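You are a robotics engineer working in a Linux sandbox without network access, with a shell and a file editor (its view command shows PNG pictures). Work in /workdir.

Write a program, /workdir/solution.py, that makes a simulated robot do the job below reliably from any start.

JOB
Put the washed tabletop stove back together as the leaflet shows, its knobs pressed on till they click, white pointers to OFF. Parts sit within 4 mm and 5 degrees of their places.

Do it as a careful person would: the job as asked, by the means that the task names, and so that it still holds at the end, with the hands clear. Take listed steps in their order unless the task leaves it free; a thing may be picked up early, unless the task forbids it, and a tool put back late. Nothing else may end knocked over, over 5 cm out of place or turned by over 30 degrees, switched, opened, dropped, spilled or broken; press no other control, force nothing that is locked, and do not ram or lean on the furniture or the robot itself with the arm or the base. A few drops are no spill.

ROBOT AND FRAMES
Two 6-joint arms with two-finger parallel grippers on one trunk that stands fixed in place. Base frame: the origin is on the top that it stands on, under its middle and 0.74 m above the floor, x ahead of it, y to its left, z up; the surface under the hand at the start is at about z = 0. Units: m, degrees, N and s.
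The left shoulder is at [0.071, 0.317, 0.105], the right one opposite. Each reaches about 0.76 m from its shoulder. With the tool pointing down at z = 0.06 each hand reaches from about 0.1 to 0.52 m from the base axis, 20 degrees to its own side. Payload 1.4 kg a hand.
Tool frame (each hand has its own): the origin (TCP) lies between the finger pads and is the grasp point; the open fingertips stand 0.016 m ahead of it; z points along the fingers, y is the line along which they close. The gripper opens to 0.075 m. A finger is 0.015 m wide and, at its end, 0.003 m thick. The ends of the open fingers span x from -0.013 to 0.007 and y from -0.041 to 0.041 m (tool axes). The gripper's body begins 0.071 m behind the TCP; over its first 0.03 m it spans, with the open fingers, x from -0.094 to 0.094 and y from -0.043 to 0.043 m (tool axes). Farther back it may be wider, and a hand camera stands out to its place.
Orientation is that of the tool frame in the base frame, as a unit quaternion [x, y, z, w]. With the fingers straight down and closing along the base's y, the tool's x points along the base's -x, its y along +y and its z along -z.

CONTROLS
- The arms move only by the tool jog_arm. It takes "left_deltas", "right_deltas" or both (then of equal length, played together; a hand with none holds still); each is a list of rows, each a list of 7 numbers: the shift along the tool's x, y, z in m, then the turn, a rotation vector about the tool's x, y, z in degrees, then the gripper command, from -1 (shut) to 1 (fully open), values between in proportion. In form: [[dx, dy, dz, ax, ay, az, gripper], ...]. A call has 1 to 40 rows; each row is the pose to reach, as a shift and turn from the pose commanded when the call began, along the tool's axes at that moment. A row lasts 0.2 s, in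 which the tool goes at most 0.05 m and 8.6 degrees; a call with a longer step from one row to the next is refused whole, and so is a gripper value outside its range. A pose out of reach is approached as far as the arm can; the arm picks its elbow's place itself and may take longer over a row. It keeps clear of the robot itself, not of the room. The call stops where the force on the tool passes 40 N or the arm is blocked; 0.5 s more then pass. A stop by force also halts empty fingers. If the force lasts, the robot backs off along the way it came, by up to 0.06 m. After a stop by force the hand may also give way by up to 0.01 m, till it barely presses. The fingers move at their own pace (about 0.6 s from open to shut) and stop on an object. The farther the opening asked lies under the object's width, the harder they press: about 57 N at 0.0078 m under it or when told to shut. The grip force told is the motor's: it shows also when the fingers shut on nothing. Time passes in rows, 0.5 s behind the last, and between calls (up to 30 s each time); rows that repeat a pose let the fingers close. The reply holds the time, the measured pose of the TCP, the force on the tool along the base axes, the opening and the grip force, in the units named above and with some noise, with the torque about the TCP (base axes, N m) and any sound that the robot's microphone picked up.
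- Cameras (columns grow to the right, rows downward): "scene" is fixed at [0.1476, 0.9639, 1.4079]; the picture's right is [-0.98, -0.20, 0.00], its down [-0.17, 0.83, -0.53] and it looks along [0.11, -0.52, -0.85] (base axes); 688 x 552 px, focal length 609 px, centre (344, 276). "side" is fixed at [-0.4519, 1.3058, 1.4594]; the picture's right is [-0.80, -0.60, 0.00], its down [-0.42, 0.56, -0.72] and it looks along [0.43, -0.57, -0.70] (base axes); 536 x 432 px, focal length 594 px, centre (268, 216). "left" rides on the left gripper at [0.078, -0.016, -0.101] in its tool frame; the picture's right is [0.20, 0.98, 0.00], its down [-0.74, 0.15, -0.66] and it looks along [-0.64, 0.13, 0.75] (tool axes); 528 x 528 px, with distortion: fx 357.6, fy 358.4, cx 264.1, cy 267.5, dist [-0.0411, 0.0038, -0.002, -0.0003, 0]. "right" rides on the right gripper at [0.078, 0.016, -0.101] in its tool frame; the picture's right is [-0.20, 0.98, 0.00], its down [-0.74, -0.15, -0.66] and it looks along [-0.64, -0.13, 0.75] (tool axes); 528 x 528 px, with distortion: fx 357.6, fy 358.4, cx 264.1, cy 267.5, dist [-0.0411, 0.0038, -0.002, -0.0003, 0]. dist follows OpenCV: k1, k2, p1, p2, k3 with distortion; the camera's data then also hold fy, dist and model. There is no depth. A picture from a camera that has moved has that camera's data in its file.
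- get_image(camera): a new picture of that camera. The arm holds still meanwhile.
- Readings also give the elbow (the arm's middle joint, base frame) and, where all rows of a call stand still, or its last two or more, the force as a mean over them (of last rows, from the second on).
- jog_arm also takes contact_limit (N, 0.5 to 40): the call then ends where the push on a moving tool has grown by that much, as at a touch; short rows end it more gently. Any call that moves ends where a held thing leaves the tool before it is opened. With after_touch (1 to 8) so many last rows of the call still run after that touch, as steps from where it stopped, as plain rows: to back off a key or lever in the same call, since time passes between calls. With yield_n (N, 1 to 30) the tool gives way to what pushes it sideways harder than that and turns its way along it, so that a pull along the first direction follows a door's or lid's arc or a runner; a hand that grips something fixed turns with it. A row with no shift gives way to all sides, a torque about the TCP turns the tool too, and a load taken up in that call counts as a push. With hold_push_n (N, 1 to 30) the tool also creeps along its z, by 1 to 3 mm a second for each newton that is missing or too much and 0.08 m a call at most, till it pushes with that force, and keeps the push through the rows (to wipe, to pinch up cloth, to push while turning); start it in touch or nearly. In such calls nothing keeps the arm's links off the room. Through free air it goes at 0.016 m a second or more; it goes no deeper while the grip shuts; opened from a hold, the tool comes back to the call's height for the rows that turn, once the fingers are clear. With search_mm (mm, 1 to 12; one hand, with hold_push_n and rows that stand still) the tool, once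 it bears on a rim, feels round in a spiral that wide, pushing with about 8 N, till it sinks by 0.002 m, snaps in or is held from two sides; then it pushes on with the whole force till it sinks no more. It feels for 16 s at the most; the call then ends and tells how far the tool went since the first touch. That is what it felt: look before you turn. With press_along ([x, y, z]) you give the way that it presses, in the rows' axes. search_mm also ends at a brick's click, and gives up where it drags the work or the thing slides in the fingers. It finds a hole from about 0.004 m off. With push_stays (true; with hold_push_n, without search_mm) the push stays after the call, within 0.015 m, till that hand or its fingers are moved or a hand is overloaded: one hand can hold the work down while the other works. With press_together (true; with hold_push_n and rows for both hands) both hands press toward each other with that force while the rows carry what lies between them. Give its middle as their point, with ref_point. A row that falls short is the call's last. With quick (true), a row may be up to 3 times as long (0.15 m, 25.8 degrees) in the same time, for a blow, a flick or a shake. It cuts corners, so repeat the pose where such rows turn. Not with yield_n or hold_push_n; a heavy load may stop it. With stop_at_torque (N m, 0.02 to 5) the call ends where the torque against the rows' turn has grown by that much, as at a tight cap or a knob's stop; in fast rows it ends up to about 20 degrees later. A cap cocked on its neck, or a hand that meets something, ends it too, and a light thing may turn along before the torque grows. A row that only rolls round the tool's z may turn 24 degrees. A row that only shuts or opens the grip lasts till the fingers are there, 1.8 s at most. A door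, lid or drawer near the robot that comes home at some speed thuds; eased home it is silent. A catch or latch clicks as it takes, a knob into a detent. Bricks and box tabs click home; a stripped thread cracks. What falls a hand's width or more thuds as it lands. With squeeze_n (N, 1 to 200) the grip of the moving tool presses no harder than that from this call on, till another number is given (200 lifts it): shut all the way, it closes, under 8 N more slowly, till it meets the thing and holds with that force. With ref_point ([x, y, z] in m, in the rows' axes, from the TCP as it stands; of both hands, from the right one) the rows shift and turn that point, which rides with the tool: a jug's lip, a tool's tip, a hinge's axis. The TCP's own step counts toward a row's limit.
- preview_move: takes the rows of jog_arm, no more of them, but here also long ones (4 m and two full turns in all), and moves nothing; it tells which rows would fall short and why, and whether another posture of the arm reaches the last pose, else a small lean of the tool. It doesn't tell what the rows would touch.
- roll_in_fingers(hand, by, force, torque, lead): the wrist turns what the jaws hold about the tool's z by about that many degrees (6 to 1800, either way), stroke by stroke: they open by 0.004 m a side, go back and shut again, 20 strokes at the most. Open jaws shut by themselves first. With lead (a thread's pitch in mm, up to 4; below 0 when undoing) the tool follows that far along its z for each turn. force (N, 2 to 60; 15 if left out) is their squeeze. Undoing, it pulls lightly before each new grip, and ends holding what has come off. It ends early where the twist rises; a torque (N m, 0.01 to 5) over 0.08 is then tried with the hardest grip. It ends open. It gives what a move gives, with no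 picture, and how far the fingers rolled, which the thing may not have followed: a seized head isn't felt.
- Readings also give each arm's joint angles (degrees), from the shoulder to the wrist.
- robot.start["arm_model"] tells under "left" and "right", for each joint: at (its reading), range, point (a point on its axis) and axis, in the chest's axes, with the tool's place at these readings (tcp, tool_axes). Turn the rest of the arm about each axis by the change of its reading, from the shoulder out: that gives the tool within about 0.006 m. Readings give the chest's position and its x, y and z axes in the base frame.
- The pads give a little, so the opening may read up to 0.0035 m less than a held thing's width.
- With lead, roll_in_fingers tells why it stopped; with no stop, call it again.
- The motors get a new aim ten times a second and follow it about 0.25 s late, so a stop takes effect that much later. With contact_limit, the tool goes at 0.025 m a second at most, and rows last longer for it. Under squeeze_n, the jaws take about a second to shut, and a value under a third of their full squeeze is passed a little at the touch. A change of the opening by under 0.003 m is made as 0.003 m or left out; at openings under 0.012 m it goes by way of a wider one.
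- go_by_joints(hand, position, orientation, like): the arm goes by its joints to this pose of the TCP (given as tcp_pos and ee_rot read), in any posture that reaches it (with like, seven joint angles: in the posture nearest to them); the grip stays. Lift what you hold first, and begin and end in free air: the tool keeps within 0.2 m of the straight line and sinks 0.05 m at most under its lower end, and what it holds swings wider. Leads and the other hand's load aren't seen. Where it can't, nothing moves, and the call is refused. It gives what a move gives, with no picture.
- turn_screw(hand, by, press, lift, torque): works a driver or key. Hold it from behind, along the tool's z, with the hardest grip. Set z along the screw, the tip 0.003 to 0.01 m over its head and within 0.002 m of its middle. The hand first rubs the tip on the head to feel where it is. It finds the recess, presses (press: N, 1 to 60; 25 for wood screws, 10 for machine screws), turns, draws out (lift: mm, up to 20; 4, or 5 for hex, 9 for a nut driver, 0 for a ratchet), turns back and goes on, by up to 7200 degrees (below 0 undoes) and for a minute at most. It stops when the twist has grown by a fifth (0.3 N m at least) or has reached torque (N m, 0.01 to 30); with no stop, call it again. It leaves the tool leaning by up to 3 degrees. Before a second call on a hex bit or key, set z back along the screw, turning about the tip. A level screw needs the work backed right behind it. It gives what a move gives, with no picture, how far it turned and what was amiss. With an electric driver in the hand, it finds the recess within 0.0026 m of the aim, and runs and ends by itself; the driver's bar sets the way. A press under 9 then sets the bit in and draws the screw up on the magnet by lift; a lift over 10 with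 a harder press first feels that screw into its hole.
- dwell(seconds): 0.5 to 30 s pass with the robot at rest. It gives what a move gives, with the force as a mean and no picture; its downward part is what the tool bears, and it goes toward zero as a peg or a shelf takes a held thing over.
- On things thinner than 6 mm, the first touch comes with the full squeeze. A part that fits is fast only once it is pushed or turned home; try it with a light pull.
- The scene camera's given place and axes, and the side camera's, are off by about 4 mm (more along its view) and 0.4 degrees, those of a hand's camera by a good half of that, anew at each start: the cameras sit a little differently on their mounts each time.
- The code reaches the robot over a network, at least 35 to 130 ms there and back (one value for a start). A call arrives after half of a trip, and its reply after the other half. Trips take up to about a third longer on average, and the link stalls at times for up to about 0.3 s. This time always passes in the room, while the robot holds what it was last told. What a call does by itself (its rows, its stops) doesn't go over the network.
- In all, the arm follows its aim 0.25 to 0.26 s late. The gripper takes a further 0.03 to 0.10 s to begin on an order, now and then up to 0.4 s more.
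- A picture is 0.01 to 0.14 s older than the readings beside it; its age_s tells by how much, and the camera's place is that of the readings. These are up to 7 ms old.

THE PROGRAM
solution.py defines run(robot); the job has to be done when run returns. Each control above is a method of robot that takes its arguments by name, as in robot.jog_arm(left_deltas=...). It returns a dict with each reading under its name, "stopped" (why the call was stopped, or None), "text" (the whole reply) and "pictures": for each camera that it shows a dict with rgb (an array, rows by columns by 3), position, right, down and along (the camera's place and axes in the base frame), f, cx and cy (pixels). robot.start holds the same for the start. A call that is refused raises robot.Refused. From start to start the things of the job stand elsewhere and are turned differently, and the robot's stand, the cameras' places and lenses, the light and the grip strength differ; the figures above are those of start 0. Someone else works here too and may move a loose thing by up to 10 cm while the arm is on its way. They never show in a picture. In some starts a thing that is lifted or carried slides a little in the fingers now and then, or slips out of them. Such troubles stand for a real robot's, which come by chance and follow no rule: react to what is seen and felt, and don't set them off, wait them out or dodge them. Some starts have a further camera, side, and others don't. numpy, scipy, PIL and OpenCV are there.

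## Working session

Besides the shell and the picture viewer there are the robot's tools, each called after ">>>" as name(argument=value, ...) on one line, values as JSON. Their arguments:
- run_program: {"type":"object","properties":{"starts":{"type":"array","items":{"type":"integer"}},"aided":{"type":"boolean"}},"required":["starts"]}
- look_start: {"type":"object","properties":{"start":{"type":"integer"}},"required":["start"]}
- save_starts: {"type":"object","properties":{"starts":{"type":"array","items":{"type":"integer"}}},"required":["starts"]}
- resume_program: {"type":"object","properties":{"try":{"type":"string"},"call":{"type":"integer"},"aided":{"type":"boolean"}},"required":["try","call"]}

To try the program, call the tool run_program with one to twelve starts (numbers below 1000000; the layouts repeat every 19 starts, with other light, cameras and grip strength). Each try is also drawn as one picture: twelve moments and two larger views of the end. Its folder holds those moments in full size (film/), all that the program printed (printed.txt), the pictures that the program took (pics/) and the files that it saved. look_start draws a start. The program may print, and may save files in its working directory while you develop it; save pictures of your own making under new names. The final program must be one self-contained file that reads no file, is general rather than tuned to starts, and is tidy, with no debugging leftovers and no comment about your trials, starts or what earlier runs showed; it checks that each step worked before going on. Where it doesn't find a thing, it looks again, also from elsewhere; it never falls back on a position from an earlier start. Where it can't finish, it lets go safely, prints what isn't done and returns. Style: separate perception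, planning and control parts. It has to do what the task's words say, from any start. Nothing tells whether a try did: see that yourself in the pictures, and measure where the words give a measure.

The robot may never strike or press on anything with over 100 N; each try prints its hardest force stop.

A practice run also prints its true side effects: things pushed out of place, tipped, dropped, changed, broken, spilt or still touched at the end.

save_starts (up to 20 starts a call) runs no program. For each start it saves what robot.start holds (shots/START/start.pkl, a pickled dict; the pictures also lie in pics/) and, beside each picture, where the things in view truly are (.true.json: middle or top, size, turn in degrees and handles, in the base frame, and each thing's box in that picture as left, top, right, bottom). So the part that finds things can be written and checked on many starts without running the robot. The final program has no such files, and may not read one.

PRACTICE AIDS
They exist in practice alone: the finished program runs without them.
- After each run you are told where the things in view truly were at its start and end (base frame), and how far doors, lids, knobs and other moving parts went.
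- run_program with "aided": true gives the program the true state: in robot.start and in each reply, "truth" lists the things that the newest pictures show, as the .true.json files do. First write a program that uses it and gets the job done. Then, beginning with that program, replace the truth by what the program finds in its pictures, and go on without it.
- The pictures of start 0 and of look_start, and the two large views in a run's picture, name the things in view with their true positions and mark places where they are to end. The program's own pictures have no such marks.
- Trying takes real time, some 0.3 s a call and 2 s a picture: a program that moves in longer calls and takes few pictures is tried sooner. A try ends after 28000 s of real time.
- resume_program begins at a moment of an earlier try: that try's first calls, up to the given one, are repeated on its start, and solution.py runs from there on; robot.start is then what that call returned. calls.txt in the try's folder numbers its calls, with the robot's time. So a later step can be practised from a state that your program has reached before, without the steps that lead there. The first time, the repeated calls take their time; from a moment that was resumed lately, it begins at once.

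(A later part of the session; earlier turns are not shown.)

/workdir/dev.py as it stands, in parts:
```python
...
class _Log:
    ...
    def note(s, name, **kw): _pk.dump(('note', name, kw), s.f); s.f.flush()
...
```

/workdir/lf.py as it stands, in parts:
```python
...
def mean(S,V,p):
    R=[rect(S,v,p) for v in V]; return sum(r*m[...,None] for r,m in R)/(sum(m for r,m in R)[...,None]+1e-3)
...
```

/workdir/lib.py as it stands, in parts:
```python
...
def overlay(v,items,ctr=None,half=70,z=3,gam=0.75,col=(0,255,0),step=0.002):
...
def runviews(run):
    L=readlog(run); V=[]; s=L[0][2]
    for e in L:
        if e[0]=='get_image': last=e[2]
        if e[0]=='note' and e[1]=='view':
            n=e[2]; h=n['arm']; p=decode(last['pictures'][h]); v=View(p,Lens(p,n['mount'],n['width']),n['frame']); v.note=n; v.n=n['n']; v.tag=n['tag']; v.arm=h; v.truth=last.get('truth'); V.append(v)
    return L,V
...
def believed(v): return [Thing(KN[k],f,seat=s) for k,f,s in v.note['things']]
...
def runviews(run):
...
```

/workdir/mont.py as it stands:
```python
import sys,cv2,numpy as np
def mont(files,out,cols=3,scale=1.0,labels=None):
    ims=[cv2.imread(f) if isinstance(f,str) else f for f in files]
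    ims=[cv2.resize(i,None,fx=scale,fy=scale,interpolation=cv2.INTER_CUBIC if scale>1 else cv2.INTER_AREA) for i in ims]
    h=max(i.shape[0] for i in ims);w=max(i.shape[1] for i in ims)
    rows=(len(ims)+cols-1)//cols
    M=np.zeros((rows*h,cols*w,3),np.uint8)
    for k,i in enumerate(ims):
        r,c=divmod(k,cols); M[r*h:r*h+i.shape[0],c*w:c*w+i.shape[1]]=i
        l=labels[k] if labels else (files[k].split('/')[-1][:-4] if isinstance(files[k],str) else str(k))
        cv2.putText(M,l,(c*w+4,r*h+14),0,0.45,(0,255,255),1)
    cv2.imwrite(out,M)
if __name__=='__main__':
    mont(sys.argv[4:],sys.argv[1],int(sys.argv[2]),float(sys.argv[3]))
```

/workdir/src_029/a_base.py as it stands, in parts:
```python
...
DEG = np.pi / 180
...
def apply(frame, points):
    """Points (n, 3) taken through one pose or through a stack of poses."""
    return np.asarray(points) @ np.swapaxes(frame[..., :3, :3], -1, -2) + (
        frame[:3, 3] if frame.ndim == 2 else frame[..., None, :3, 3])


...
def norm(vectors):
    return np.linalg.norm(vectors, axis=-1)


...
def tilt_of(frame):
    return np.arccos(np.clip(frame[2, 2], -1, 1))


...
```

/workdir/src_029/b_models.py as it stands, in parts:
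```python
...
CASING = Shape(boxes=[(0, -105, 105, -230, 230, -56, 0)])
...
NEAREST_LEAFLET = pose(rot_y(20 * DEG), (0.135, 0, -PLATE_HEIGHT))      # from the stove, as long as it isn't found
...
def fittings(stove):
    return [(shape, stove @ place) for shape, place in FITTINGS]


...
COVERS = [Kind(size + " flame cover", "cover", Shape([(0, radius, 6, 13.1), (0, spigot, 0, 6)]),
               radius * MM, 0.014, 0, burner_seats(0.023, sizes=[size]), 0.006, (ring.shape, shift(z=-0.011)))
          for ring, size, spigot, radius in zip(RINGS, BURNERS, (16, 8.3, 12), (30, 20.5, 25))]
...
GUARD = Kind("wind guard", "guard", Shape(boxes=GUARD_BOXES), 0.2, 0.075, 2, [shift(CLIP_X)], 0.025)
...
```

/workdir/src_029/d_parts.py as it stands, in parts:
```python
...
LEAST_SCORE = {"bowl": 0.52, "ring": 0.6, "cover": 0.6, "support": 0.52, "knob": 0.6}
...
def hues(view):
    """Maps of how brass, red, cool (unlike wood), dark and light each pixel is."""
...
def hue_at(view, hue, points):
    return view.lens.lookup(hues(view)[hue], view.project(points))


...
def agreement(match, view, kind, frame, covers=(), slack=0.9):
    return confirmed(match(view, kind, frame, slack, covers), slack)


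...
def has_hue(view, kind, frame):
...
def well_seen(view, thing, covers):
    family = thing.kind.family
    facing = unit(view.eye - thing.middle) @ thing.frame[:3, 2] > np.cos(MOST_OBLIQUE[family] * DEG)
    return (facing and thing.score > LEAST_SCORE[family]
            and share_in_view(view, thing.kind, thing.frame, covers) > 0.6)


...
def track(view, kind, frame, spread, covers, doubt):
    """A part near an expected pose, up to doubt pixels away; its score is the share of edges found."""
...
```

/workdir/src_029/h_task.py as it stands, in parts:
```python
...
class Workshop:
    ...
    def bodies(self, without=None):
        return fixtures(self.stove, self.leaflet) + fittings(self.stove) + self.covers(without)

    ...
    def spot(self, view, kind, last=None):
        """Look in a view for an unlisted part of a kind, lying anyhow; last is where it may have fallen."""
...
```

```bash
cd /workdir; cat src/a_base.py | sed -n 1,182p; cat src/e_motion.py
```

```text
"""Reassemble the tabletop stove with two arms.

Sections: geometry, models, perception, planning, control, task.
Lengths are in metres, angles in radians, poses are 4x4 matrices.
"""
import contextlib
import dataclasses
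import functools

import cv2
import numpy as np
from scipy.spatial.transform import Rotation

cv2.setNumThreads(1)

# ======================================================================
# Geometry
# ======================================================================
MM = 0.001
DEG = np.pi / 180
UP = np.array([0.0, 0.0, 1.0])
SIDE = {"left": 1, "right": -1}


def axis_rotation(axis, angle):
    """Rotation matrices about a coordinate axis; angle may be an array."""
    angle = np.asarray(angle, float)
    i, j = (axis + 1) % 3, (axis + 2) % 3
    rot = np.zeros(angle.shape + (3, 3))
    rot[..., axis, axis] = 1
    rot[..., i, i] = rot[..., j, j] = np.cos(angle)
    rot[..., j, i] = np.sin(angle)
    rot[..., i, j] = -rot[..., j, i]
    return rot


def rot_x(angle):
    return axis_rotation(0, angle)


def rot_y(angle):
    return axis_rotation(1, angle)


def rot_z(angle):
    return axis_rotation(2, angle)


def pose(rot=np.eye(3), pos=(0, 0, 0)):
    rot, pos = np.asarray(rot, float), np.asarray(pos, float)
    out = np.zeros(np.broadcast_shapes(rot.shape[:-2], pos.shape[:-1]) + (4, 4))
    out[..., :3, :3], out[..., :3, 3], out[..., 3, 3] = rot, pos, 1
    return out


def shift(x=0.0, y=0.0, z=0.0):
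    return pose(pos=(x, y, z))


def inv(frame):
    rot = np.swapaxes(frame[..., :3, :3], -1, -2)
    return pose(rot, -(rot @ frame[..., :3, 3:])[..., 0])


def apply(frame, points):
    """Points (n, 3) taken through one pose or through a stack of poses."""
    return np.asarray(points) @ np.swapaxes(frame[..., :3, :3], -1, -2) + (
        frame[:3, 3] if frame.ndim == 2 else frame[..., None, :3, 3])


def from_vector(vector):
    """Pose from a shift and a rotation vector."""
    vector = np.array(vector, float)
    return pose(Rotation.from_rotvec(vector[..., 3:]).as_matrix(), vector[..., :3])


def to_vector(frame):
    turn = Rotation.from_matrix(frame[..., :3, :3]).as_rotvec()
    return np.concatenate([frame[..., :3, 3], turn], -1)


def norm(vectors):
    return np.linalg.norm(vectors, axis=-1)


def unit(vectors):
    return vectors / np.maximum(norm(vectors)[..., None], 1e-12)


def yaw_of(frame):
    return np.arctan2(frame[1, 0] - frame[0, 1], frame[0, 0] + frame[1, 1])


def tilt_of(frame):
    return np.arccos(np.clip(frame[2, 2], -1, 1))


def tool_rotation(yaw, lean):
    """Fingers down, leaning forward by lean towards the compass direction yaw."""
    return rot_z(yaw) @ rot_y(-np.asarray(lean)) @ np.diag([-1.0, 1.0, -1.0])


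class Shape:
    """A union of upright tubes (r_in, r_out, z0, z1) and boxes (yaw, x0, x1, y0, y1, z0, z1)."""

    def __init__(self, tubes=(), boxes=()):
        self.tubes = np.array(tubes, float).reshape(-1, 4) * MM
        boxes = np.array(boxes, float).reshape(-1, 7)
        self.turns = rot_z(boxes[:, 0] * DEG)
        self.low, self.high = boxes[:, 1::2] * MM, boxes[:, 2::2] * MM
        reach = [np.hypot(r, max(abs(a), abs(b))) for _, r, a, b in self.tubes]
        self.reach = max(reach + list(norm(np.maximum(abs(self.low), abs(self.high)))))

    def distance(self, points):
        """Signed distance of the points from the surface."""
        best = np.full(points.shape[:-1], np.inf)
        radial = np.hypot(points[..., 0], points[..., 1])
        for r_in, r_out, z0, z1 in self.tubes:
            a = np.maximum(radial - r_out, r_in - radial) if r_in else radial - r_out
            b = np.maximum(points[..., 2] - z1, z0 - points[..., 2])
            outer = np.hypot(np.maximum(a, 0), np.maximum(b, 0))
            best = np.minimum(best, outer + np.minimum(np.maximum(a, b), 0))
        for turn, low, high in zip(self.turns, self.low, self.high):
            gap = abs(points @ turn - (low + high) / 2) - (high - low) / 2
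            best = np.minimum(best, norm(np.maximum(gap, 0)) + np.minimum(gap.max(-1), 0))
        return best

    def hit(self, eye, rays):
        """For rays eye + t * ray, the first t inside the shape (inf where they miss)."""
        rays = np.where(abs(rays) < 1e-9, 1e-9, rays)
        best = np.full(len(rays), np.inf)
        a = rays[:, 0] ** 2 + rays[:, 1] ** 2
        mid = -(rays[:, :2] @ eye[:2]) / a
        near = mid ** 2 - eye[:2] @ eye[:2] / a
        for r_in, r_out, z0, z1 in self.tubes:
            t0, t1 = (z0 - eye[2]) / rays[:, 2], (z1 - eye[2]) / rays[:, 2]
            outer = np.sqrt(np.maximum(near + r_out ** 2 / a, 0))
            inner = np.sqrt(np.maximum(near + r_in ** 2 / a, 0))
            enter = np.maximum(np.minimum(t0, t1), mid - outer)
            enter = np.where(abs(enter - mid) < inner, mid + inner, enter)
            leave = np.minimum(np.maximum(t0, t1), mid + outer)
            best = np.where((enter < leave) & (leave > 0), np.minimum(best, enter), best)
        for turn, low, high in zip(self.turns, self.low, self.high):
            origin, along = eye @ turn, rays @ turn + 1e-12
            t0, t1 = (low - origin) / along, (high - origin) / along
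            enter, leave = np.minimum(t0, t1).max(1), np.maximum(t0, t1).min(1)
            best = np.where((enter < leave) & (leave > 0), np.minimum(best, enter), best)
        return best

    def edges(self, eye, step, like=None):
        """Points and tangents on all edges, and on the tubes' outlines as seen from eye."""
        like = like or self
        points, tangents = [], []

        def add_line(a, b, length):
            count = max(1, int(length / step))
            points.append(a + np.outer((np.arange(count) + 0.5) / count, b - a))
            tangents.append(np.tile(unit(b - a), (count, 1)))

        for (r_in, r_out, z0, z1), size in zip(self.tubes, like.tubes):
            for radius, nominal in ((r_in, size[0]), (r_out, size[1])):
                if nominal > 0:
                    angle = np.linspace(0, 2 * np.pi, int(2 * np.pi * nominal / step), False)
                    c, s = np.cos(angle), np.sin(angle)
                    for z in (z0, z1) if size[3] - size[2] > 2.5 * MM else (z1,):
                        points.append(np.stack([radius * c, radius * s, 0 * c + z], 1))
                        tangents.append(np.stack([-s, c, 0 * c], 1))
            spread = np.arccos(min(1.0, r_out / max(norm(eye[:2]), 1e-6)))
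            for angle in np.arctan2(eye[1], eye[0]) + np.array([-spread, spread]):
                foot = np.array([r_out * np.cos(angle), r_out * np.sin(angle), z0])
                add_line(foot, foot + UP * (z1 - z0), size[3] - size[2])
        for turn, low, high, size in zip(self.turns, self.low, self.high, like.high - like.low):
            for axis in np.nonzero(size > step)[0]:
                for corner in range(4):
                    a = low.copy()
                    for bit in (0, 1):
                        if corner >> bit & 1:
                            a[(axis + 1 + bit) % 3] = high[(axis + 1 + bit) % 3]
                    b = a.copy()
                    b[axis] = high[axis]
                    add_line(turn @ a, turn @ b, size[axis])
        return np.vstack(points), np.vstack(tangents)


# ======================================================================
# Planning
# ======================================================================
@functools.lru_cache(None)
def hand_spheres(side, opening):
    """Centres in the tool frame and radii that cover fingers, housing and camera."""
    fingers = np.vstack([finger_points(opening, sign, 5) for sign in (1, -1)])
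    housing = [[x, y, -0.088] for x in np.linspace(-0.08, -0.008, 4) for y in (-0.03, 0, 0.03)]
    camera = [[x, y - 0.016 * side, z] for y in (-0.014, 0.014)
              for x, z in ((0.087, -0.09), (0.104, -0.111), (0.067, -0.108), (0.04, -0.115))]
    radii = np.r_[np.clip(-0.12 * fingers[:, 2], 0, None), [0.02] * len(housing), [0.005] * len(camera)]
    return np.vstack([fingers, housing, camera]), radii


def link_spheres(side, q):
    """Centres and radii that cover the arm from the elbow to the back of the hand."""
    tool, points, axes = chain(side, q)
    elbow, pitch, swivel = (points[..., k, :] for k in (2, 3, 4))
    links = [(elbow, pitch, 6), (swivel - 0.07 * axes[..., 4, :], swivel, 2),
             (swivel, tool[..., :3, 3] + tool[..., :3, :3] @ [-0.044, 0, -0.11], 2)]
    centres = [a + (b - a) * k / n for a, b, n in links for k in range(n + 1)]
    return np.stack(centres, -2), np.full(len(centres), 0.042)


def arm_points(side, q):
    """Points spread over a whole arm."""
    tool, joints, _ = chain(side, q)
    return np.vstack([np.linspace(joints[0], joints[2], 4), link_spheres(side, q)[0],
                      apply(tool, hand_spheres(side, FULL_OPENING)[0][::12])])


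def segment_distance(points, a, b):
    along, offset = (b - a)[:, None], points - a[:, None]
    share = np.clip((offset * along).sum(-1) / (along * along).sum(-1), 0, 1)
    return norm(offset - share[..., None] * along)


def own_gap(side, q, opening):
    """How much nearer the robot would let the hand come to its own upper arm and foot."""
    tool, joints, _ = chain(side, q)
    centres, radii = hand_spheres(side, round(opening, 3))
    points, is_camera = apply(tool, centres), centres[:, 0] > 0.03
    upper_arm = segment_distance(points, joints[:, 1], joints[:, 2]) - np.where(is_camera, 0.037, 0.047)
    return (np.minimum(upper_arm, FOOT.distance(points - arm_base(side)) - 0.026) - radii).min(1)


@dataclasses.dataclass
class Space:
    """The room that one arm has: floor, fixed and loose bodies, the other arm and its own links."""
    model: ArmModel
    bodies: list
    other_arm: np.ndarray
    floor: float
    tried: list = ()        # tool poses that have led to setbacks
    leeway: float = 0.0     # how much nearer to itself the robot is asked to go; it stops by itself if it can't

    def gaps(self, points, radii, far=0.04):
        """Distance of each sphere from the nearest body, up to far."""
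        gaps = np.full(points.shape[:-1], far) + radii
        low, high = points.min((0, 1)) - 0.09, points.max((0, 1)) + 0.09
        for shape, frame in self.bodies:
            if norm(frame[:3, 3] - np.clip(frame[:3, 3], low, high)) < shape.reach:
                near = ((points - frame[:3, 3]) ** 2).sum(-1) < (shape.reach + far + radii) ** 2
                gaps[near] = np.minimum(gaps[near], shape.distance(apply(inv(frame), points[near])))
        return gaps - radii

    def distances(self, q, opening, load=None):
        """For each posture, how near arm, hand and load (points in the tool frame) come to
        any body, and the height of their lowest point."""
        q = np.atleast_2d(q)
        points, radii = hand_spheres(self.model.side, round(opening, 3))
        if load is not None:
            points, radii = np.vstack([points, load]), np.r_[radii, np.zeros(len(load))]
        points = apply(self.model.tool(q), points)
        own = own_gap(self.model.side, q, opening) + self.leeway
        if load is not None:
            joints = apply(self.model.base, chain(self.model.side, q)[1])
            own = np.minimum.reduce([own] + [
                segment_distance(points[:, -len(load):], joints[:, k], joints[:, k + 1]).min(1) - 0.04 for k in (1, 2)])
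        links, link_radii = link_spheres(self.model.side, q)
        coarse = np.concatenate([points[:, ::12], links], 1)
        apart = norm(coarse[:, :, None] - self.other_arm).min((1, 2)) - 0.1
        points, radii = np.concatenate([points, links], 1), np.r_[radii, link_radii]
        return np.minimum.reduce([self.gaps(points, radii).min(1), apart, own]), (points[..., 2] - radii).min(1)

    def clearance(self, q, opening, load=None):
        gap, lowest = self.distances(q, opening, load)
        return np.minimum(gap, lowest - self.floor)

    def route(self, start, goal, opening, load=None):
        """Postures from start to goal that keep as clear of everything as can be, or None."""
        ramp = 0.25 * np.linspace(0, 1, 33)
        ends = self.distances([start, goal], opening, load)
        wanted = [np.minimum(most, np.minimum(first + ramp, last + ramp[::-1]))
                  for most, (first, last) in zip((0.025, self.floor + 0.025), ends)]
        best = np.inf, None
        for path in detours(start, goal):
            if (joint_room(path).min() < min(0, joint_room(path[[0, -1]]).min()) - DEG
                    or path[:, 2].min() < min(start[2], goal[2], 55 * DEG) - DEG):
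                continue
            gap, lowest = self.distances(path, opening, load)
            short = (max((wanted[0] - gap).max(), 0.5 * (wanted[1] - lowest).max())
                     + 10 * max((np.minimum(wanted[0], 0) - gap).max(), 0))
            detour = (abs(np.diff(path, axis=0)).sum(0) - abs(goal - start)).max()
            best = min(best, (short + 0.005 * detour, path), key=lambda option: option[0])
            if short < 0.003:
                break
        return best[1]


def detours(start, goal):
    """Paths between two postures: straight in the joints, then arched, then bent more and more at random."""
    even = np.linspace(0, 1, 33)[:, None]
    share = even - 0.7 * np.sin(2 * np.pi * even) / (2 * np.pi)
    plateau = np.sin(np.pi / 2 * np.clip(np.minimum(share, 1 - share) / 0.3, 0, 1))

    def bent(arch, dwell, bulge=0.0):
        across = np.clip((share - dwell) / (1 - 2 * dwell), 0, 1)
        path = start + (goal - start) * across + bulge * np.sin(np.pi * across)
        rise = arch * DEG * plateau[:, 0]
        path[:, 1] -= rise
        path[:, 3] += np.clip(JOINT_HIGH[3] - 2 * DEG - path[:, 3], -90, rise)
        return path

    for arch, dwell in ((0, 0), (3, 0), (6, 0), (6, 0.2), (12, 0), (12, 0.2), (20, 0), (20, 0.25), (32, 0.25)):
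        yield bent(arch, dwell)
    dice = np.random.default_rng(0)
    for size in np.linspace(0.3, 1.3, 160):
        turret, fold, swivel, roll = dice.normal(0, [15, 20, 10, 25]) * DEG * size
        yield bent(dice.uniform(0, 30) * size, dice.uniform(0.05, 0.3),
                   np.array([turret, -fold, fold, 0, swivel, roll]))


def parking(space):
    """A folded posture, turned as far away from the other arm as there is room for."""
    q = np.array([[heading * space.model.side, -8, 94, 78, 0, 0] for heading in range(75, 0, -10)]) * DEG
    return q[np.argmax(np.minimum(space.clearance(q, FULL_OPENING), 0.04))]


def viewpoints(model, target, distances):
    """Postures from which the hand's camera has the target in the free part of its picture."""
    heading = np.arctan2(*(target - arm_base(model.side))[1::-1])
    yaw, lean, distance = (grid.ravel() for grid in np.meshgrid(
        heading + np.arange(-90, 91, 18) * DEG, np.arange(-30, 51, 8) * DEG, distances))
    rot = tool_rotation(yaw, lean)
    ray = rot @ model.mount[:3, :3] @ unit(np.array([0, -0.42, 1]))
    q, room = model.joints(pose(rot, target - ray * distance[:, None] - rot @ model.mount[:3, 3]))
    return q[room > 4 * DEG]


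def overviews(model):
    """Postures that hold the camera high over the arm's whole working area."""
    heading, reach, height, lean, turn = (grid.ravel() for grid in np.meshgrid(
        np.arange(-100, 101, 12.5) * DEG, [0.16, 0.24, 0.32, 0.4, 0.48], [0.13, 0.19, 0.25],
        np.arange(-20, 41, 10) * DEG, np.array([-70, 0, 70]) * DEG))
    place = np.c_[reach * np.cos(heading), reach * np.sin(heading), height] + arm_base(model.side) * [1, 1, 0]
    q, room = model.joints(pose(tool_rotation(heading + turn, lean), place))
    return q[room > 4 * DEG]


def coverage(model, lens, q, points, margin, farthest):
    """For each posture, which points its picture would show well enough."""
    camera = model.tool(q) @ model.mount
    rays = points - camera[:, None, :3, 3]
    steep = -unit(rays)[..., 2] > np.cos(60 * DEG)
    return lens.shows(apply(inv(camera), points), margin) & steep & (norm(rays) < farthest)


def first_clear(space, q, costs, opening, least=0.02):
    """The cheapest of the postures that keeps its distance from everything, or None."""
    order = np.argsort(costs)[:np.isfinite(costs).sum()]
    for k in range(0, len(order), 20):
        batch = order[k:k + 20]
        clear = space.clearance(q[batch], opening) > least
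        if clear.any():
            return q[batch[clear.argmax()]]
    return None
```

```bash
cd /workdir; export OMP_NUM_THREADS=1; grep -n "Setback\|^ >" runs/029_start404*/dev.txt | head -60; cat > t.py <<'E'
from lib import *
L,V=runviews('029_start404')
for v in V:
    if 340<=v.n<=450: print(v.n,v.arm,v.tag,[(t.kind.name[:7],np.round(t.frame[:3,3]*1e3).astype(int).tolist()) for t in believed(v) if t.kind is COVERS[0]])
E
python3 t.py; cat dev.py
```

```text
18:110 Setback: the right arm was held up: stopped in row 9 (right hand): the held thing left the tool; the commanded pose is now the measured one
89:362 Setback: the large flame cover isn't under the hand
91:369 Setback: the large flame cover isn't under the hand
93:375 Setback: the large flame cover isn't under the hand
98:390 Setback: the fingers missed the large flame cover
100:398 Setback: the large flame cover isn't under the hand
101:398 Setback: no large flame cover could be put on
107:408 Setback: the large flame cover isn't under the hand
108:413 Setback: the large flame cover can't be gripped
109:415 Setback: the large flame cover can't be gripped
110:417 Setback: the large flame cover can't be gripped
112:421 Setback: the large flame cover isn't under the hand
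113:421 Setback: no large flame cover could be put on
119:432 Setback: the large flame cover isn't under the hand
215:695 Setback: the guard's first end missed its clip
340 left sweep []
342 left sweep []
345 right sweep []
347 right sweep []
349 right sweep []
351 right sweep []
353 right sweep []
356 left look_at []
359 right look_at []
362 left hover_over [('large f', [299, 29, 64])]
364 left look_at [('large f', [299, 29, 64])]
366 left look_at [('large f', [299, 29, 64])]
369 right hover_over [('large f', [332, -58, 72])]
371 right look_at [('large f', [332, -58, 72])]
373 right look_at [('large f', [332, -58, 72])]
375 right hover_over [('large f', [293, 20, 75])]
378 left look_at [('large f', [293, 20, 75])]
380 left hover_over [('large f', [339, -70, 65])]
393 right look_at [('large f', [336, -76, 63])]
395 right look_at [('large f', [336, -76, 63])]
398 left hover_over [('large f', [295, 24, 70])]
401 right look_at [('large f', [295, 24, 70])]
403 right look_at [('large f', [295, 24, 70])]
406 left look_at [('large f', [295, 24, 70])]
408 left hover_over [('large f', [333, -58, 71])]
411 right look_at [('large f', [333, -58, 71])]
413 right look_at [('large f', [333, -58, 71])]
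415 right look_at [('large f', [326, -75, 68])]
417 right look_at [('large f', [325, -77, 73])]
419 right look_at [('large f', [321, -82, 75])]
421 right hover_over [('large f', [301, 23, 67])]
423 right look_at [('large f', [301, 23, 67])]
425 right look_at [('large f', [301, 23, 67])]
428 left look_at [('large f', [301, 23, 67])]
430 left look_at [('large f', [301, 23, 67])]
432 left hover_over [('large f', [339, -69, 66])]
435 right look_at [('large f', [339, -69, 66])]
437 right look_at [('large f', [339, -69, 66])]
439 right sweep []
441 right sweep []
443 right look_at [('large f', [387, -500, 10])]
445 right hover_over [('large f', [386, -502, 10])]


# ---------------------------------------------------------------- dev logging
import pickle as _pk, time as _tm, sys as _sys, traceback as _tb
class _Log:
    def __init__(s, r):
        s.r = r; s.start = r.start; s.Refused = r.Refused; s.f = open('log.pk', 'wb'); s.n = 0; s.truth = r.start.get('truth'); s.put('start', {}, r.start); s.clock = 0
    def put(s, name, kw, rep):
        d = dict(rep); d['pictures'] = {k: {**p, 'rgb': cv2.imencode('.png', p['rgb'])[1]} for k, p in rep.get('pictures', {}).items()}
        _pk.dump((name, kw, d), s.f); s.f.flush()
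    def note(s, name, **kw): _pk.dump(('note', name, kw), s.f); s.f.flush()
    def __getattr__(s, name):
        def call(**kw):
            if _tm.process_time() > 1100: raise RuntimeError('dev cpu cap')
            try: rep = getattr(s.r, name)(**kw)
            except s.r.Refused as e: print('REFUSED', name, str(e)[:200]); _pk.dump(('refused', kw, str(e)), s.f); raise
            s.n += 1; s.put(name, kw, rep); s.truth = rep.get('truth', s.truth); s.clock = rep.get('clock', s.clock)
            if rep.get('stopped'): print('  STOP', s.n, rep['stopped'])
            return rep
        return call
def _instrument(robot,job):
    w=job.shop; g=globals(); pic=w.picture; trk=g['track']; reh=Arm.rehearse; run_=Arm.run
    def picture(arm,*a,**k):
        v=pic(arm,*a,**k); v.n=robot.n; robot.note('view',frame=v.frame,arm=arm.name,width=arm.width,mount=w.model(arm).mount,tool=w.tool(arm),stove=w.stove,n=robot.n,tag=_sys._getframe(1).f_code.co_name,things=[(t.kind.name,t.frame,t.seat) for t in w.things]); return v
    def track(view,kind,frame,*a,**k):
        r=trk(view,kind,frame,*a,**k); robot.note('track',n=view.n,kind=kind.name,prior=frame,frame=r.frame,score=r.score,tag=_sys._getframe(1).f_code.co_name); return r
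    def run(s,rows,**k):
        r=run_(s,rows,**k); robot.note('run',n=robot.n,arm=s.name,last=np.array(rows)[-1],q=s.q,tag=_sys._getframe(1).f_code.co_name); return r
    def rehearse(s,path,gate,tol,*a):
        robot.note('rehearse',n=robot.n,arm=s.name,path=path,gate=gate,tol=tol); return reh(s,path,gate,tol,*a)
    w.picture=picture; g['track']=track; Arm.rehearse=rehearse; Arm.run=run
def show(f):
    return (to_vector(f) * ([1e3] * 3 + [1 / DEG] * 3)).round(1)
```

```bash
cd /workdir; export OMP_NUM_THREADS=1; ls runs | tr '\n' ' '; du -sh runs; cat > t.py <<'E'
from lib import *
L,V=runviews('029_start404')
class W(Workshop):
    def __init__(s,v): s.things=[t for t in believed(v) if t.kind is not COVERS[0]]; s._st=v.note['stove']; s.leaflet=NEAREST_LEAFLET
    stove=property(lambda s:s._st)
ims=[]
for v in V:
    if v.n in (356,359,364,371,378,393,401,406,411,423):
        w=W(v); n=len(w.things); t0=time.time(); w.spot(v,COVERS[0])
        if len(w.things)>n:
            t=w.things[-1]; cov=w.bodies(t)
            print(v.n,t.frame[:3,3]*1e3,'tilt %.0f'%(tilt_of(t.frame)/DEG),'score %.2f'%t.score,'edges %.2f border %.2f'%(agreement(match_part,v,t.kind,t.frame,cov),agreement(match_outline,v,t.kind,t.frame,cov,1.5)),'dark',hue_at(v,'dark',apply(t.frame,t.kind.face)).mean(),np.median(hues(v)['dark']),time.time()-t0)
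            ims.append(overlay(v,[(t.kind.shape,t.frame)],t.middle,90,1.6))
        else: print(v.n,'none')
mont(ims,'v/a.png',4)
E
python3 t.py
```

```text
002_start1 003_start0 004_start0 004_start11 004_start19 005_start0 006_start0 006_start4 007_start0 008_start3 009_start39 009_start40 009_start42 009_start43 009_start44 009_start47 009_start48 009_start51 009_start53 010_start28 010_start56 011_start28 011_start56 012_start28 012_start56 013_start28 013_start45 013_start46 013_start56 014_start28 014_start45 014_start46 014_start57 015_start28 015_start57 016_start58 016_start60 016_start61 016_start62 016_start63 016_start67 016_start68 016_start69 016_start70 016_start71 016_start72 016_start74 017_start58 017_start60 017_start62 017_start63 017_start70 017_start71 017_start72 017_start74 018_start60 018_start63 018_start65 018_start68 018_start70 018_start71 018_start72 018_start74 019_start60 019_start63 019_start65 019_start67 019_start68 019_start70 019_start71 019_start74 020_start133 020_start134 020_start136 020_start138 020_start139 020_start140 020_start141 020_start143 020_start144 020_start147 020_start148 020_start70 021_start0 022_start0 023_start134 024_start153 024_start155 024_start157 024_start158 024_start166 024_start167 024_start172 024_start176 024_start185 025_start191 025_start193 025_start195 025_start196 025_start204 025_start205 025_start223 025_start242 026_start304 026_start305 026_start306 026_start307 026_start309 026_start310 026_start312 026_start314 026_start315 026_start317 026_start318 026_start319 027_start304 027_start307 027_start309 027_start312 027_start314 027_start315 027_start317 027_start319 029_start331 029_start384 029_start387 029_start389 029_start392 029_start396 029_start397 029_start398 029_start400 029_start402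 029_start404 029_start412 12G	runs
356 none
359 [298.75  28.7   64.46] tilt 25 score 0.66 edges 0.62 border 0.45 dark -3.200984 -3.3745313 12.224258184432983
364 none
371 none
378 [339.1  -69.55  64.72] tilt 6 score 0.60 edges 0.56 border 0.31 dark -3.3971345 -3.3198495 13.357771635055542
393 none
401 none
406 [333.5  -58.21  71.07] tilt 21 score 0.64 edges 0.58 border 0.20 dark -3.3116217 -3.3361187 13.717301845550537
411 none
423 none
```

View /workdir/v/a.png

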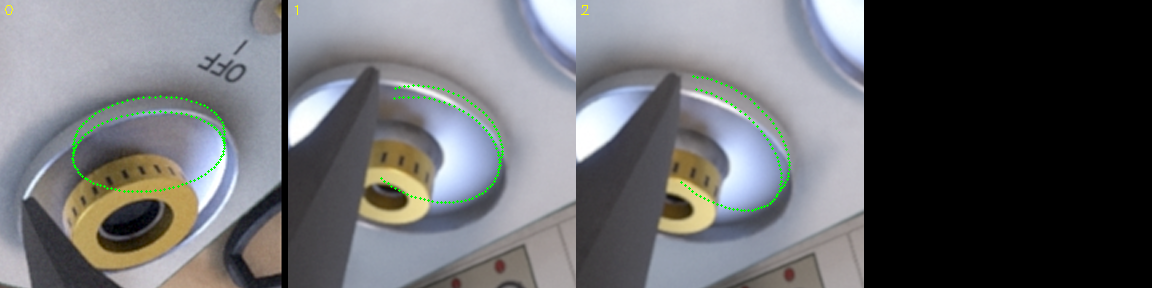

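```bash
df -h /workdir | tail -1; cd /workdir; du -sh runs/029_start404/*
```

```text
/dev/vda        252G   14G   68G  17% /
24K	runs/029_start404/calls.txt
24K	runs/029_start404/dev.txt
3.0M	runs/029_start404/film
1.3M	runs/029_start404/film.png
101M	runs/029_start404/log.pk
97M	runs/029_start404/pics
4.0K	runs/029_start404/printed.txt
140K	runs/029_start404/solution.py
```

```bash
cd /workdir; export OMP_NUM_THREADS=1; cat > t.py <<'E'
from lib import *
import collections
R=collections.defaultdict(list)
for run in ['029_start331','029_start384','029_start387','029_start389','029_start397','029_start402','026_start305','026_start306']:
    L,V=runviews(run)
    for v in V:
        if v.tag!='look_at': continue
        B=believed(v); st=v.note['stove']
        for t in B:
            if t.kind is GUARD or norm(t.middle-v.eye)>0.3: continue
            if t.seat is not None and t.kind.family in('bowl','ring') : 
                if any(0.004 < (o.frame - t.frame)[2, 3] and norm(o.middle - t.middle) < 0.04 for o in B): continue
            cov=[(CASING,st)]+fittings(st)+[(o.kind.shape,o.frame) for o in B if o is not t]
            t.score=1
            if not well_seen(v,t,cov): continue
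            key=t.kind.family+(' stove' if t.frame[2,3]>0.04 else ' table')
            if len([r for r in R[key] if r[0]==run])>=8: continue
            s=track(v,t.kind,t.frame,[0.005]*3+[0.05]*3,cov,8)
            if s.score>LEAST_SCORE[t.kind.family]:
                R[key].append((run,v.n,s.score,agreement(match_outline,v,t.kind,s.frame,cov,1.5),has_hue(v,t.kind,s.frame)))
    del L,V
for k,r in sorted(R.items()):
    a=np.array([x[2:] for x in r],float); print(k,len(a),'edges',np.percentile(a[:,0],[5,25,50]),'border',np.percentile(a[:,1],[0,5,25,50]),'geo',np.percentile(np.sqrt(a[:,0]*a[:,1]),[0,5,25,50]),'hue',a[:,2].mean().round(2))
E
time python3 t.py
```

```text
bowl stove 6 edges [0.66 0.67 0.7 ] border [0.57 0.57 0.58 0.62] geo [0.61 0.62 0.63 0.66] hue 1.0
bowl table 25 edges [0.62 0.67 0.71] border [0.47 0.63 0.72 0.76] geo [0.51 0.66 0.69 0.74] hue 1.0
cover stove 63 edges [0.68 0.77 0.81] border [0.24 0.33 0.41 0.48] geo [0.45 0.51 0.57 0.63] hue 1.0
cover table 34 edges [0.66 0.71 0.77] border [0.71 0.77 0.86 0.9 ] geo [0.73 0.75 0.78 0.81] hue 1.0
knob stove 26 edges [0.75 0.79 0.82] border [0.78 0.79 0.82 0.85] geo [0.78 0.79 0.81 0.83] hue 1.0
knob table 40 edges [0.75 0.79 0.81] border [0.49 0.72 0.78 0.84] geo [0.64 0.77 0.8  0.82] hue 1.0
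ring stove 1 edges [0.93 0.93 0.93] border [0.58 0.58 0.58 0.58] geo [0.74 0.74 0.74 0.74] hue 1.0
ring table 40 edges [0.82 0.85 0.89] border [0.67 0.71 0.74 0.8 ] geo [0.77 0.78 0.81 0.84] hue 1.0
support stove 30 edges [0.66 0.7  0.72] border [0.65 0.66 0.73 0.76] geo [0.65 0.67 0.72 0.74] hue 1.0
support table 30 edges [0.57 0.68 0.73] border [0.74 0.77 0.8  0.84] geo [0.67 0.68 0.76 0.78] hue 1.0
real	0m57.847s
user	0m55.202s
sys	0m1.986s
```

```bash
cd /workdir; export OMP_NUM_THREADS=1; cat ed.py; grep -n "unhidden\|coverage(" src/*.py; cat src/f_grasps.py
```

```text
def sub(f,a,b,n=1):
    f=[x for x in __import__('glob').glob('/workdir/src/%s_*.py'%f)][0] if len(f)==1 else f
    s=open(f).read(); assert s.count(a)>=1,(f,a); open(f,'w').write(s.replace(a,b) if n==0 else s.replace(a,b,n))
def cut(f,a,b,new):
    f=[x for x in __import__('glob').glob('/workdir/src/%s_*.py'%f)][0] if len(f)==1 else f
    s=open(f).read(); i=s.index(a); j=s.index(b,i+1) if b else len(s); open(f,'w').write(s[:i]+new+s[j:])
src/c_vision.py:83:    def unhidden(self, points, bodies):
src/c_vision.py:113:    keep = view.unhidden(points, others)
src/c_vision.py:203:    usable = view.unhidden(places, others) & view.shows(places, 0)
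src/c_vision.py:226:    keep = view.shows(points, 6) & view.unhidden(points, others)
src/c_vision.py:254:    clear = view.shows(places, 20) & view.unhidden(places, others)
src/d_parts.py:71:    return places[view.unhidden(places, covers)][:10] - 0.009 * UP
src/d_parts.py:129:    return (view.shows(points) & view.unhidden(points, covers)).mean()
src/e_motion.py:163:def coverage(model, lens, q, points, margin, farthest):
src/h_task.py:142:            seen = coverage(model, self.lens(arm), q, words, 25, 0.4).sum(1)
src/h_task.py:180:        q = np.vstack([aimed, others[coverage(model, self.lens(arm), others, target[None], 40, 0.6)[:, 0]]])
src/h_task.py:209:        shown = coverage(self.model(arm), self.lens(arm), q, points, 35, 0.45)


REGRIP_COST, SLANT_COST, SNUG_COST = 2.0, 2.5, 3.0
LEANS = np.array([-55, -50, -45, -40, -33, -24, -12, 0, 8, 16, 24, 30, 35, 40, 45, 52, 60, 68])
# How far, in degrees, the jaws may be askew to a part and still right it as they close.
SLANTS = {"bowl": 12, "ring": 9, "cover": 4, "support": 15, "guard": 0, "knob": 18}


def pinch(place, heading, lean, tip, band):
    """The tool's pose with its fingertips at the height tip, and its pads round place within a band of heights."""
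    rot = tool_rotation(heading * DEG, lean * DEG)
    pad = np.array([[x, 0, z] for z in np.linspace(0.016, -0.02, 37) for x in np.arange(
        FINGER_FRONT, np.interp(-z, -FINGER[:, 0], FINGER[:, 1]), -MM)])
    lift = tip * MM - (pad[pad[:, 2] > 0] @ rot[2]).min()
    heights = (pad @ rot[2] + lift) / MM
    touching = pad[(band[0] <= heights) & (heights <= band[1])]
    foremost = touching[touching[:, 2] > touching[:, 2].max() - 0.0135]
    return pose(rot, np.r_[np.array(place) * MM - rot[:2] @ foremost.mean(0), lift])


def part_gaps(kind, tools, ahead):
    """How near a shut hand at these poses comes to a part, leaving out what is farther ahead along the tool."""
    centres, radii = (np.concatenate(both) for both in zip(*(hand_spheres(side, 0.0) for side in SIDE.values())))
    counted = centres[:, 2] < ahead
    return (kind.shape.distance(apply(tools, centres[counted])) - radii[counted]).min(1)


@functools.lru_cache(None)
def grips(kind):
    """The ways to hold a part: tool poses in its frame, widths between the pads, and costs."""
    across, prong = 2 * kind.radius / MM, 51 * np.sqrt(0.5)
    holds = {  # place, heading, height of the fingertips, band of heights that is gripped, width, cost
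        "bowl": [((0, y), 0, 5.5, (5.5, 14), 2, 0) for y in (-51, 51)],
        "ring": [((0, 0), 0, tip, (tip, 17), across, cost) for tip, cost in ((4.5, 0), (8, 0.7))],
        "cover": [((0, 0), 0, 4.5, (6, 13.1), across, 0)],
        "support": [((prong, prong), heading, 28, (34, 44.5), 5.2, 0) for heading in (45, 225)],
        "guard": [((0, y), 90, tip, (67, 75), 8, cost + aside)
                  for y, aside in ((-75, 6), (-60, 2.5), (-30, 1), (0, 0), (30, 1))
                  for tip, cost in ((40, 0), (49, 0.3), (58, 1))],
        "knob": [((0, 0), heading, 12, (12, 25), 10.8, 0) for heading in (0, 180)]
                + [((0, 0), heading, 12, (12, 25), 29.2, 1.5) for heading in (90, 270)]
                + [((0, 0), heading, 3, (3, 8.9), across, 2) for heading in range(0, 360, 20)],
    }[kind.family]
    rows = [(pinch(place, heading, lean, tip, band), width * MM, cost)
            for place, heading, tip, band, width, cost in holds for lean in LEANS]
    tools, widths, costs = (np.array(column) for column in zip(*rows))
    return tools, widths, np.where(part_gaps(kind, tools, -0.06) > 0.004, costs, np.inf)


def alike(kind, frame):
    """All poses in which a part is as good as in the given one."""
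    return frame @ pose(rot_z(np.linspace(0, 2 * np.pi, kind.turns or 36, False)))


def open_for(width, snug=False):
    return min(width + (0.012 if snug else 0.022), FULL_OPENING)


def hover_height(kind, snug=False):
    """How far a part is lifted before it goes sideways; a support has to clear the whole burner."""
    return {"support": 0.06, "guard": 0.044}.get(kind.family, 0.04) - 0.01 * snug


def tool_costs(space, tools, opening, hover, floor, caution=1.0, spare=0.0):
    """How awkward each tool pose is to come down to from a height; inf if it can't be done.

    spare is the room that the joints should have left for moves round that pose.
    """
    (high, room_above), (low, room) = space.model.joints(shift(z=hover) @ tools), space.model.joints(tools)
    room = np.minimum(room, room_above)
    usable = room > 3 * DEG * caution
    costs = np.full(len(tools), np.inf)
    if usable.any():
        high, low = high[usable], low[usable]
        gap, lowest = space.distances(np.vstack([low, (low + high) / 2, high]), opening)
        gap, lowest = gap.reshape(3, -1).min(0), lowest[:len(low)]
        lean = np.arccos(np.clip(-tools[usable, 2, 2], -1, 1))
        cost = ((lean / (28 * DEG)) ** 2 + np.clip(1.5 - (room[usable] - spare) / (7 * DEG), 0, None) ** 2
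                + np.clip(1.5 - low[:, 2] / (30 * DEG), 0, None) * 2 + np.clip(2 - gap / 0.006, 0, None) ** 2
                + (low[:, 4] / (45 * DEG)) ** 2 + (low[:, 5] / (150 * DEG)) ** 2)
        if space.leeway:
            cost += np.clip(2.5 - own_gap(space.model.side, low, opening) / 0.004, 0, None) ** 2
        costs[usable] = np.where((gap > 0.002 * caution) & (lowest > floor + 0.001), cost, np.inf)
    for tried in space.tried:
        apart = norm((tools - tried)[:, :3, 3]) / 0.08 + norm((tools - tried)[:, :3, :3].reshape(-1, 9)) / 0.6
        costs += np.interp(apart, [0, 0.2, 2], [3.3, 1.8, 0])
    return costs


def slanted(holds, widths, slant):
    """Grips with the hand tipped sideways about its fingertips, and raised to keep the lower one clear."""
    closing, tips = holds[:, :3, 1], apply(holds, [[0, 0, 0.014]])[:, 0]
    turn = pose(Rotation.from_rotvec(np.cross(closing, UP) * slant).as_matrix())
    rise = np.clip((widths / 2 + 0.011) * abs(np.sin(slant)) - 0.0025, 0, None)
    return pose(pos=tips + np.outer(rise, UP)) @ turn @ pose(pos=-tips) @ holds


def grip_costs(space, kind, frame, slant=0.0, snug=False):
    """For each of a part's grips: the cost of using it at a pose, the tool's pose, and the part's in the tool.

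    slant is in units of what the part tolerates. A snug hand comes from lower, and less open.
    """
    holds, widths, _ = grips(kind)
    space = dataclasses.replace(space, leeway=0.006 * snug)
    turned = alike(kind, frame)
    tools = turned[:, None] @ slanted(holds, widths, slant * SLANTS[kind.family] * DEG)
    floor = max(apply(frame, outline(kind))[:, 2].min(), frame[2, 3] - 0.002)
    costs, spare = np.empty(tools.shape[:2]), 8 * DEG * (kind is GUARD)
    for width in np.unique(widths):
        some = tools[:, widths == width]
        costs[:, widths == width] = tool_costs(space, some.reshape(-1, 4, 4), open_for(width, snug),
                                               hover_height(kind, snug), floor, spare=spare).reshape(some.shape[:2])
    best = costs.argmin(0)
    return costs.min(0), tools[best, np.arange(len(holds))], inv(turned[best] @ holds) @ frame


def pick_options(space, kind, frame):
    """Sets of grips on a part, as costs, tool poses, holds and snugness; the riskier ones only if they may pay."""
    options, least = [], np.inf
    for slant, snug in ((0, False), (1, False), (0, True), (0.5, True), (1, True), (1.7, False), (2.4, False)):
        extra = SLANT_COST * slant ** 1.5 + SNUG_COST * snug
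        if not options or (least > extra + 1 and kind is not GUARD):
            for way in {-slant, slant}:
                costs, tools, holds = grip_costs(space, kind, frame, way, snug)
                options.append((costs + grips(kind)[2] + extra, tools, holds, snug))
                least = min(least, options[-1][0].min())
    return options


def tipping_cost(degrees):
    """The price of setting a part down on one edge, from where it rocks flat."""
    return np.where(abs(degrees) <= 30, (degrees / 15) ** 2, np.inf)


def tipped(kind, place, hold):
    """Poses in which a held part may be let go at a free place, level or on one edge, and their costs."""
    closing = unit(hold[1, :3] * [1, 1, 0])
    angles = np.array([0] if kind is GUARD else [0, -10, 10, -20, 20, -30, 30])
    vectors = np.vstack([np.outer(angles, closing), np.outer(angles[1:5], np.cross(closing, UP))])
    turns = pose(Rotation.from_rotvec(vectors * DEG).as_matrix())
    turns[:, 2, 3] = -apply(turns, outline(kind))[..., 2].min(1)
    spins = np.arange(0, 360, {KNOB: 360, GUARD: 180}.get(kind, 10)) * DEG
    poses = place @ pose(rot_z(spins))[:, None] @ turns
    return poses.reshape(-1, 4, 4), np.tile(tipping_cost(norm(vectors)), len(poses))


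@dataclasses.dataclass
class Transfer:
    """One arm takes a part with a grip and sets it down: on a seat, or where it can be gripped anew."""
    cost: float
    arm: str
    tool: np.ndarray
    hold: np.ndarray        # the part's pose in the tool frame once the pads have lined it up
    width: float
    snug: bool
    target: np.ndarray
    guided: bool            # whether the part goes over a guide there
    final: bool


def plan_transfer(spaces, thing, seat, stops, arms=tuple(SIDE)):
    """The first leg of the easiest way to bring a part to a seat, with one stop if that helps.

    Each stop is a pose, and whether the part has to go over a guide there.
    """
    kind = thing.kind
    _, widths, own = grips(kind)
    picks = [(name, *option) for name in arms for option in pick_options(spaces[name], kind, thing.frame)]
    cocking = (kind is KNOB) * np.resize(LEANS / 10, len(widths)) ** 2     # a leaning hand turns as it presses
    finals = {name: 1.5 * grip_costs(space, kind, seat)[0] + cocking for name, space in spaces.items()}

    def leg(places, extra, target, guided, final):
        for name, costs, tools, holds, snug in picks:
            costs = costs + places[name]
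            k = costs.argmin()
            yield Transfer(costs[k] + extra, name, tools[k], holds[k], widths[k], snug, target, guided, final)

    best = min(leg(finals, 0, seat, True, True), key=lambda plan: plan.cost)
    least = min(pick[1].min() for pick in picks) + min(costs.min() for costs in finals.values())
    for stop, guided in stops if best.cost > least + REGRIP_COST else ():
        there = {name: grip_costs(space, kind, stop)[0] for name, space in spaces.items()}
        onward = REGRIP_COST + min((there[name] + own + finals[name]).min() for name in spaces)
        if not guided:
            there = {name: (costs.reshape(-1, 1, len(LEANS)) + tipping_cost(LEANS[:, None] - LEANS)).min(2).ravel()
                     for name, costs in there.items()}
        best = min(best, *leg({name: 0.6 * costs for name, costs in there.items()}, onward, stop, guided, False),
                   key=lambda plan: plan.cost)
    return best if np.isfinite(best.cost) else None


NUDGE = 0.055


@functools.lru_cache(None)
def pokes(kind):
    """Poses from which the shut fingers push a part along x: from behind it, or from within if it is hollow."""
    heading, lean, roll = (grid.ravel() * DEG for grid in np.meshgrid(
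        np.arange(0, 360, 30), np.arange(-30, 51, 10), [-20, 0, 20]))
    rot, bore = tool_rotation(heading, lean) @ rot_x(roll), kind.shape.tubes[:, 0].max()
    tools = np.vstack([pose(rot, [x, 0, min(kind.height - 0.003, 0.013)] - 0.012 * rot[..., 2])
                       for x in [-kind.radius - 0.012] + [bore - 0.012] * int(bore > 0)])
    return tools[part_gaps(kind, tools, 0.02) > 0.002]


def plan_nudge(space, thing, limit):
    """A push that takes a part to where it is easy to grip, as the tool's pose and its way.

    None if there is none that costs less than the limit.
    """
    kind, hover, floor = thing.kind, hover_height(thing.kind), thing.frame[2, 3]
    best = limit, None
    for turn in rot_z(np.arange(0, 360, 15) * DEG):
        way, tools = NUDGE * turn[:, 0], pose(turn, np.r_[thing.middle[:2], floor]) @ pokes(kind)
        frames = pose(pos=np.outer([0.2, 0.4, 0.6, 0.8], way)) @ thing.frame
        if space.gaps(apply(frames, outline(kind)), 0).min() < 0.002:
            continue
        afterwards = min((grip_costs(space, kind, frames[-1], slant)[0] + grips(kind)[2]).min()
                         + SLANT_COST * abs(slant) for slant in (-1, 0, 1))
        if afterwards < best[0]:
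            costs = (afterwards + 2 * tool_costs(space, tools, 0, hover, floor)
                     + tool_costs(space, shift(*way) @ tools, 0, hover, floor))
            best = min(best, (costs.min(), (tools[costs.argmin()], way)), key=lambda option: option[0])
    return best[1]


def board_spots(things):
    """Places that are known to be on a board: where parts lie flat on it, and halfway between those."""
    flat = [thing.frame[:3, 3] for thing in things if thing.kind is not GUARD
            and tilt_of(thing.frame) < 3 * DEG and abs(thing.frame[2, 3] - BOARD_HEIGHT) < 0.005]
    return [(a + b) / 2 for k, a in enumerate(flat) for b in flat[k:] if norm(a - b) < 0.4]


def free_spots(spots, kind, things):
    """For each arm, the two handiest of the spots where a part would lie clear of the things."""
    def is_free(spot):
        return all(thing.kind.shape.distance(apply(inv(thing.frame), [spot + 0.005 * UP]))[0]
                   > kind.radius + (0.035 if thing.kind is GUARD else 0.012)
                   and (thing.kind is GUARD or norm(spot - thing.middle) > thing.kind.radius) for thing in things)

    free = list(filter(is_free, spots))
    return [shift(*spot) for side in SIDE.values()
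            for spot in sorted(free, key=lambda spot: abs(norm((spot - arm_base(side))[:2]) - 0.36))[:2]]


def descent(start, gate, end):
    """Heights for the rows of a straight way down, and the number of the row at the gate."""
    gate = min(gate, start - 0.012)
    above = np.linspace(start, gate, 8)
    return np.r_[above, np.linspace(gate, end, int((gate - end) / 0.003) + 2)[1:]], len(above) - 1


# Marks give the guard's pose over its seat, in mm: each end across its slot, the shift towards the first end,
# and each end's height.
MARKS_SPAN = np.array([[3.3, 3.3, -6, 40, 46], [3.3, 3.3, 4, 0, 0]])


@dataclasses.dataclass
class Brushing:
    """How one end of the guard is worked into its clip, in marks."""
    end: int            # 0 for the first end, 1 for the second
    start: list
    swing: list         # to either side
    free: list          # the marks in which nothing holds the guard before that end touches
    home: list          # where it goes once it has dropped in


FIRST_END = Brushing(0, [0, 0, -6, 41, 42], [3.3, 3.3, 0, 0, 0], [1, 1, 1, 1, 1], [[0, 0, -5, 8, 38]])
SECOND_END = Brushing(1, [0, 0, 4.5, 10, 38], [0, 3.3, 0, 0, 0], [1, 1, 0, 1, 1], [[0, 0, 3, 4, 7], [0, 0, 1, -3, -3]])


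def guard_poses(seat, first, marks):
    """Poses of the guard over its seat; first is the side (1 or -1) of the end that goes ahead."""
    across_first, across_second, along, height_first, height_second = marks.T * MM
    slope = first / (2 * GUARD.radius)
    turn = rot_z(slope * (across_second - across_first)) @ rot_x(slope * (height_first - height_second))
    place = np.c_[(across_first + across_second) / 2, first * along, (height_first + height_second) / 2]
    return seat @ pose(turn, place)


def guard_marks(seat, first, frame):
    """The marks of a pose of the guard."""
    across, along, height = apply(inv(seat) @ frame, np.outer([first, -first], [0, GUARD.radius, 0])).T / MM
    return np.r_[across, first * along.mean(), height]


def centred(hold, planned):
    """A part's pose in the tool frame once the pads have lined it up as planned along their closing axis."""
    turn = Rotation.align_vectors([[0, 1, 0]], [hold[:3, :3] @ planned[1, :3]])[0].as_matrix()
    tips = shift(z=0.012)
    hold = tips @ pose(turn) @ inv(tips) @ hold
    return shift(y=planned[1, 3] - hold[1, 3]) @ hold


def settled(seen, before):
    """A newly seen pose, level if it is nearly so, and not spun about the axis of a round part."""
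    frame = seen.frame
    if tilt_of(frame) < 3 * DEG and seen.kind is not GUARD:
        middle = shift(z=seen.kind.height / 2)
        frame = pose(rot_z(yaw_of(frame)), (frame @ middle)[:3, 3]) @ inv(middle)
    return frame if seen.kind.turns else frame @ pose(rot_z(yaw_of(inv(frame) @ before)))
```

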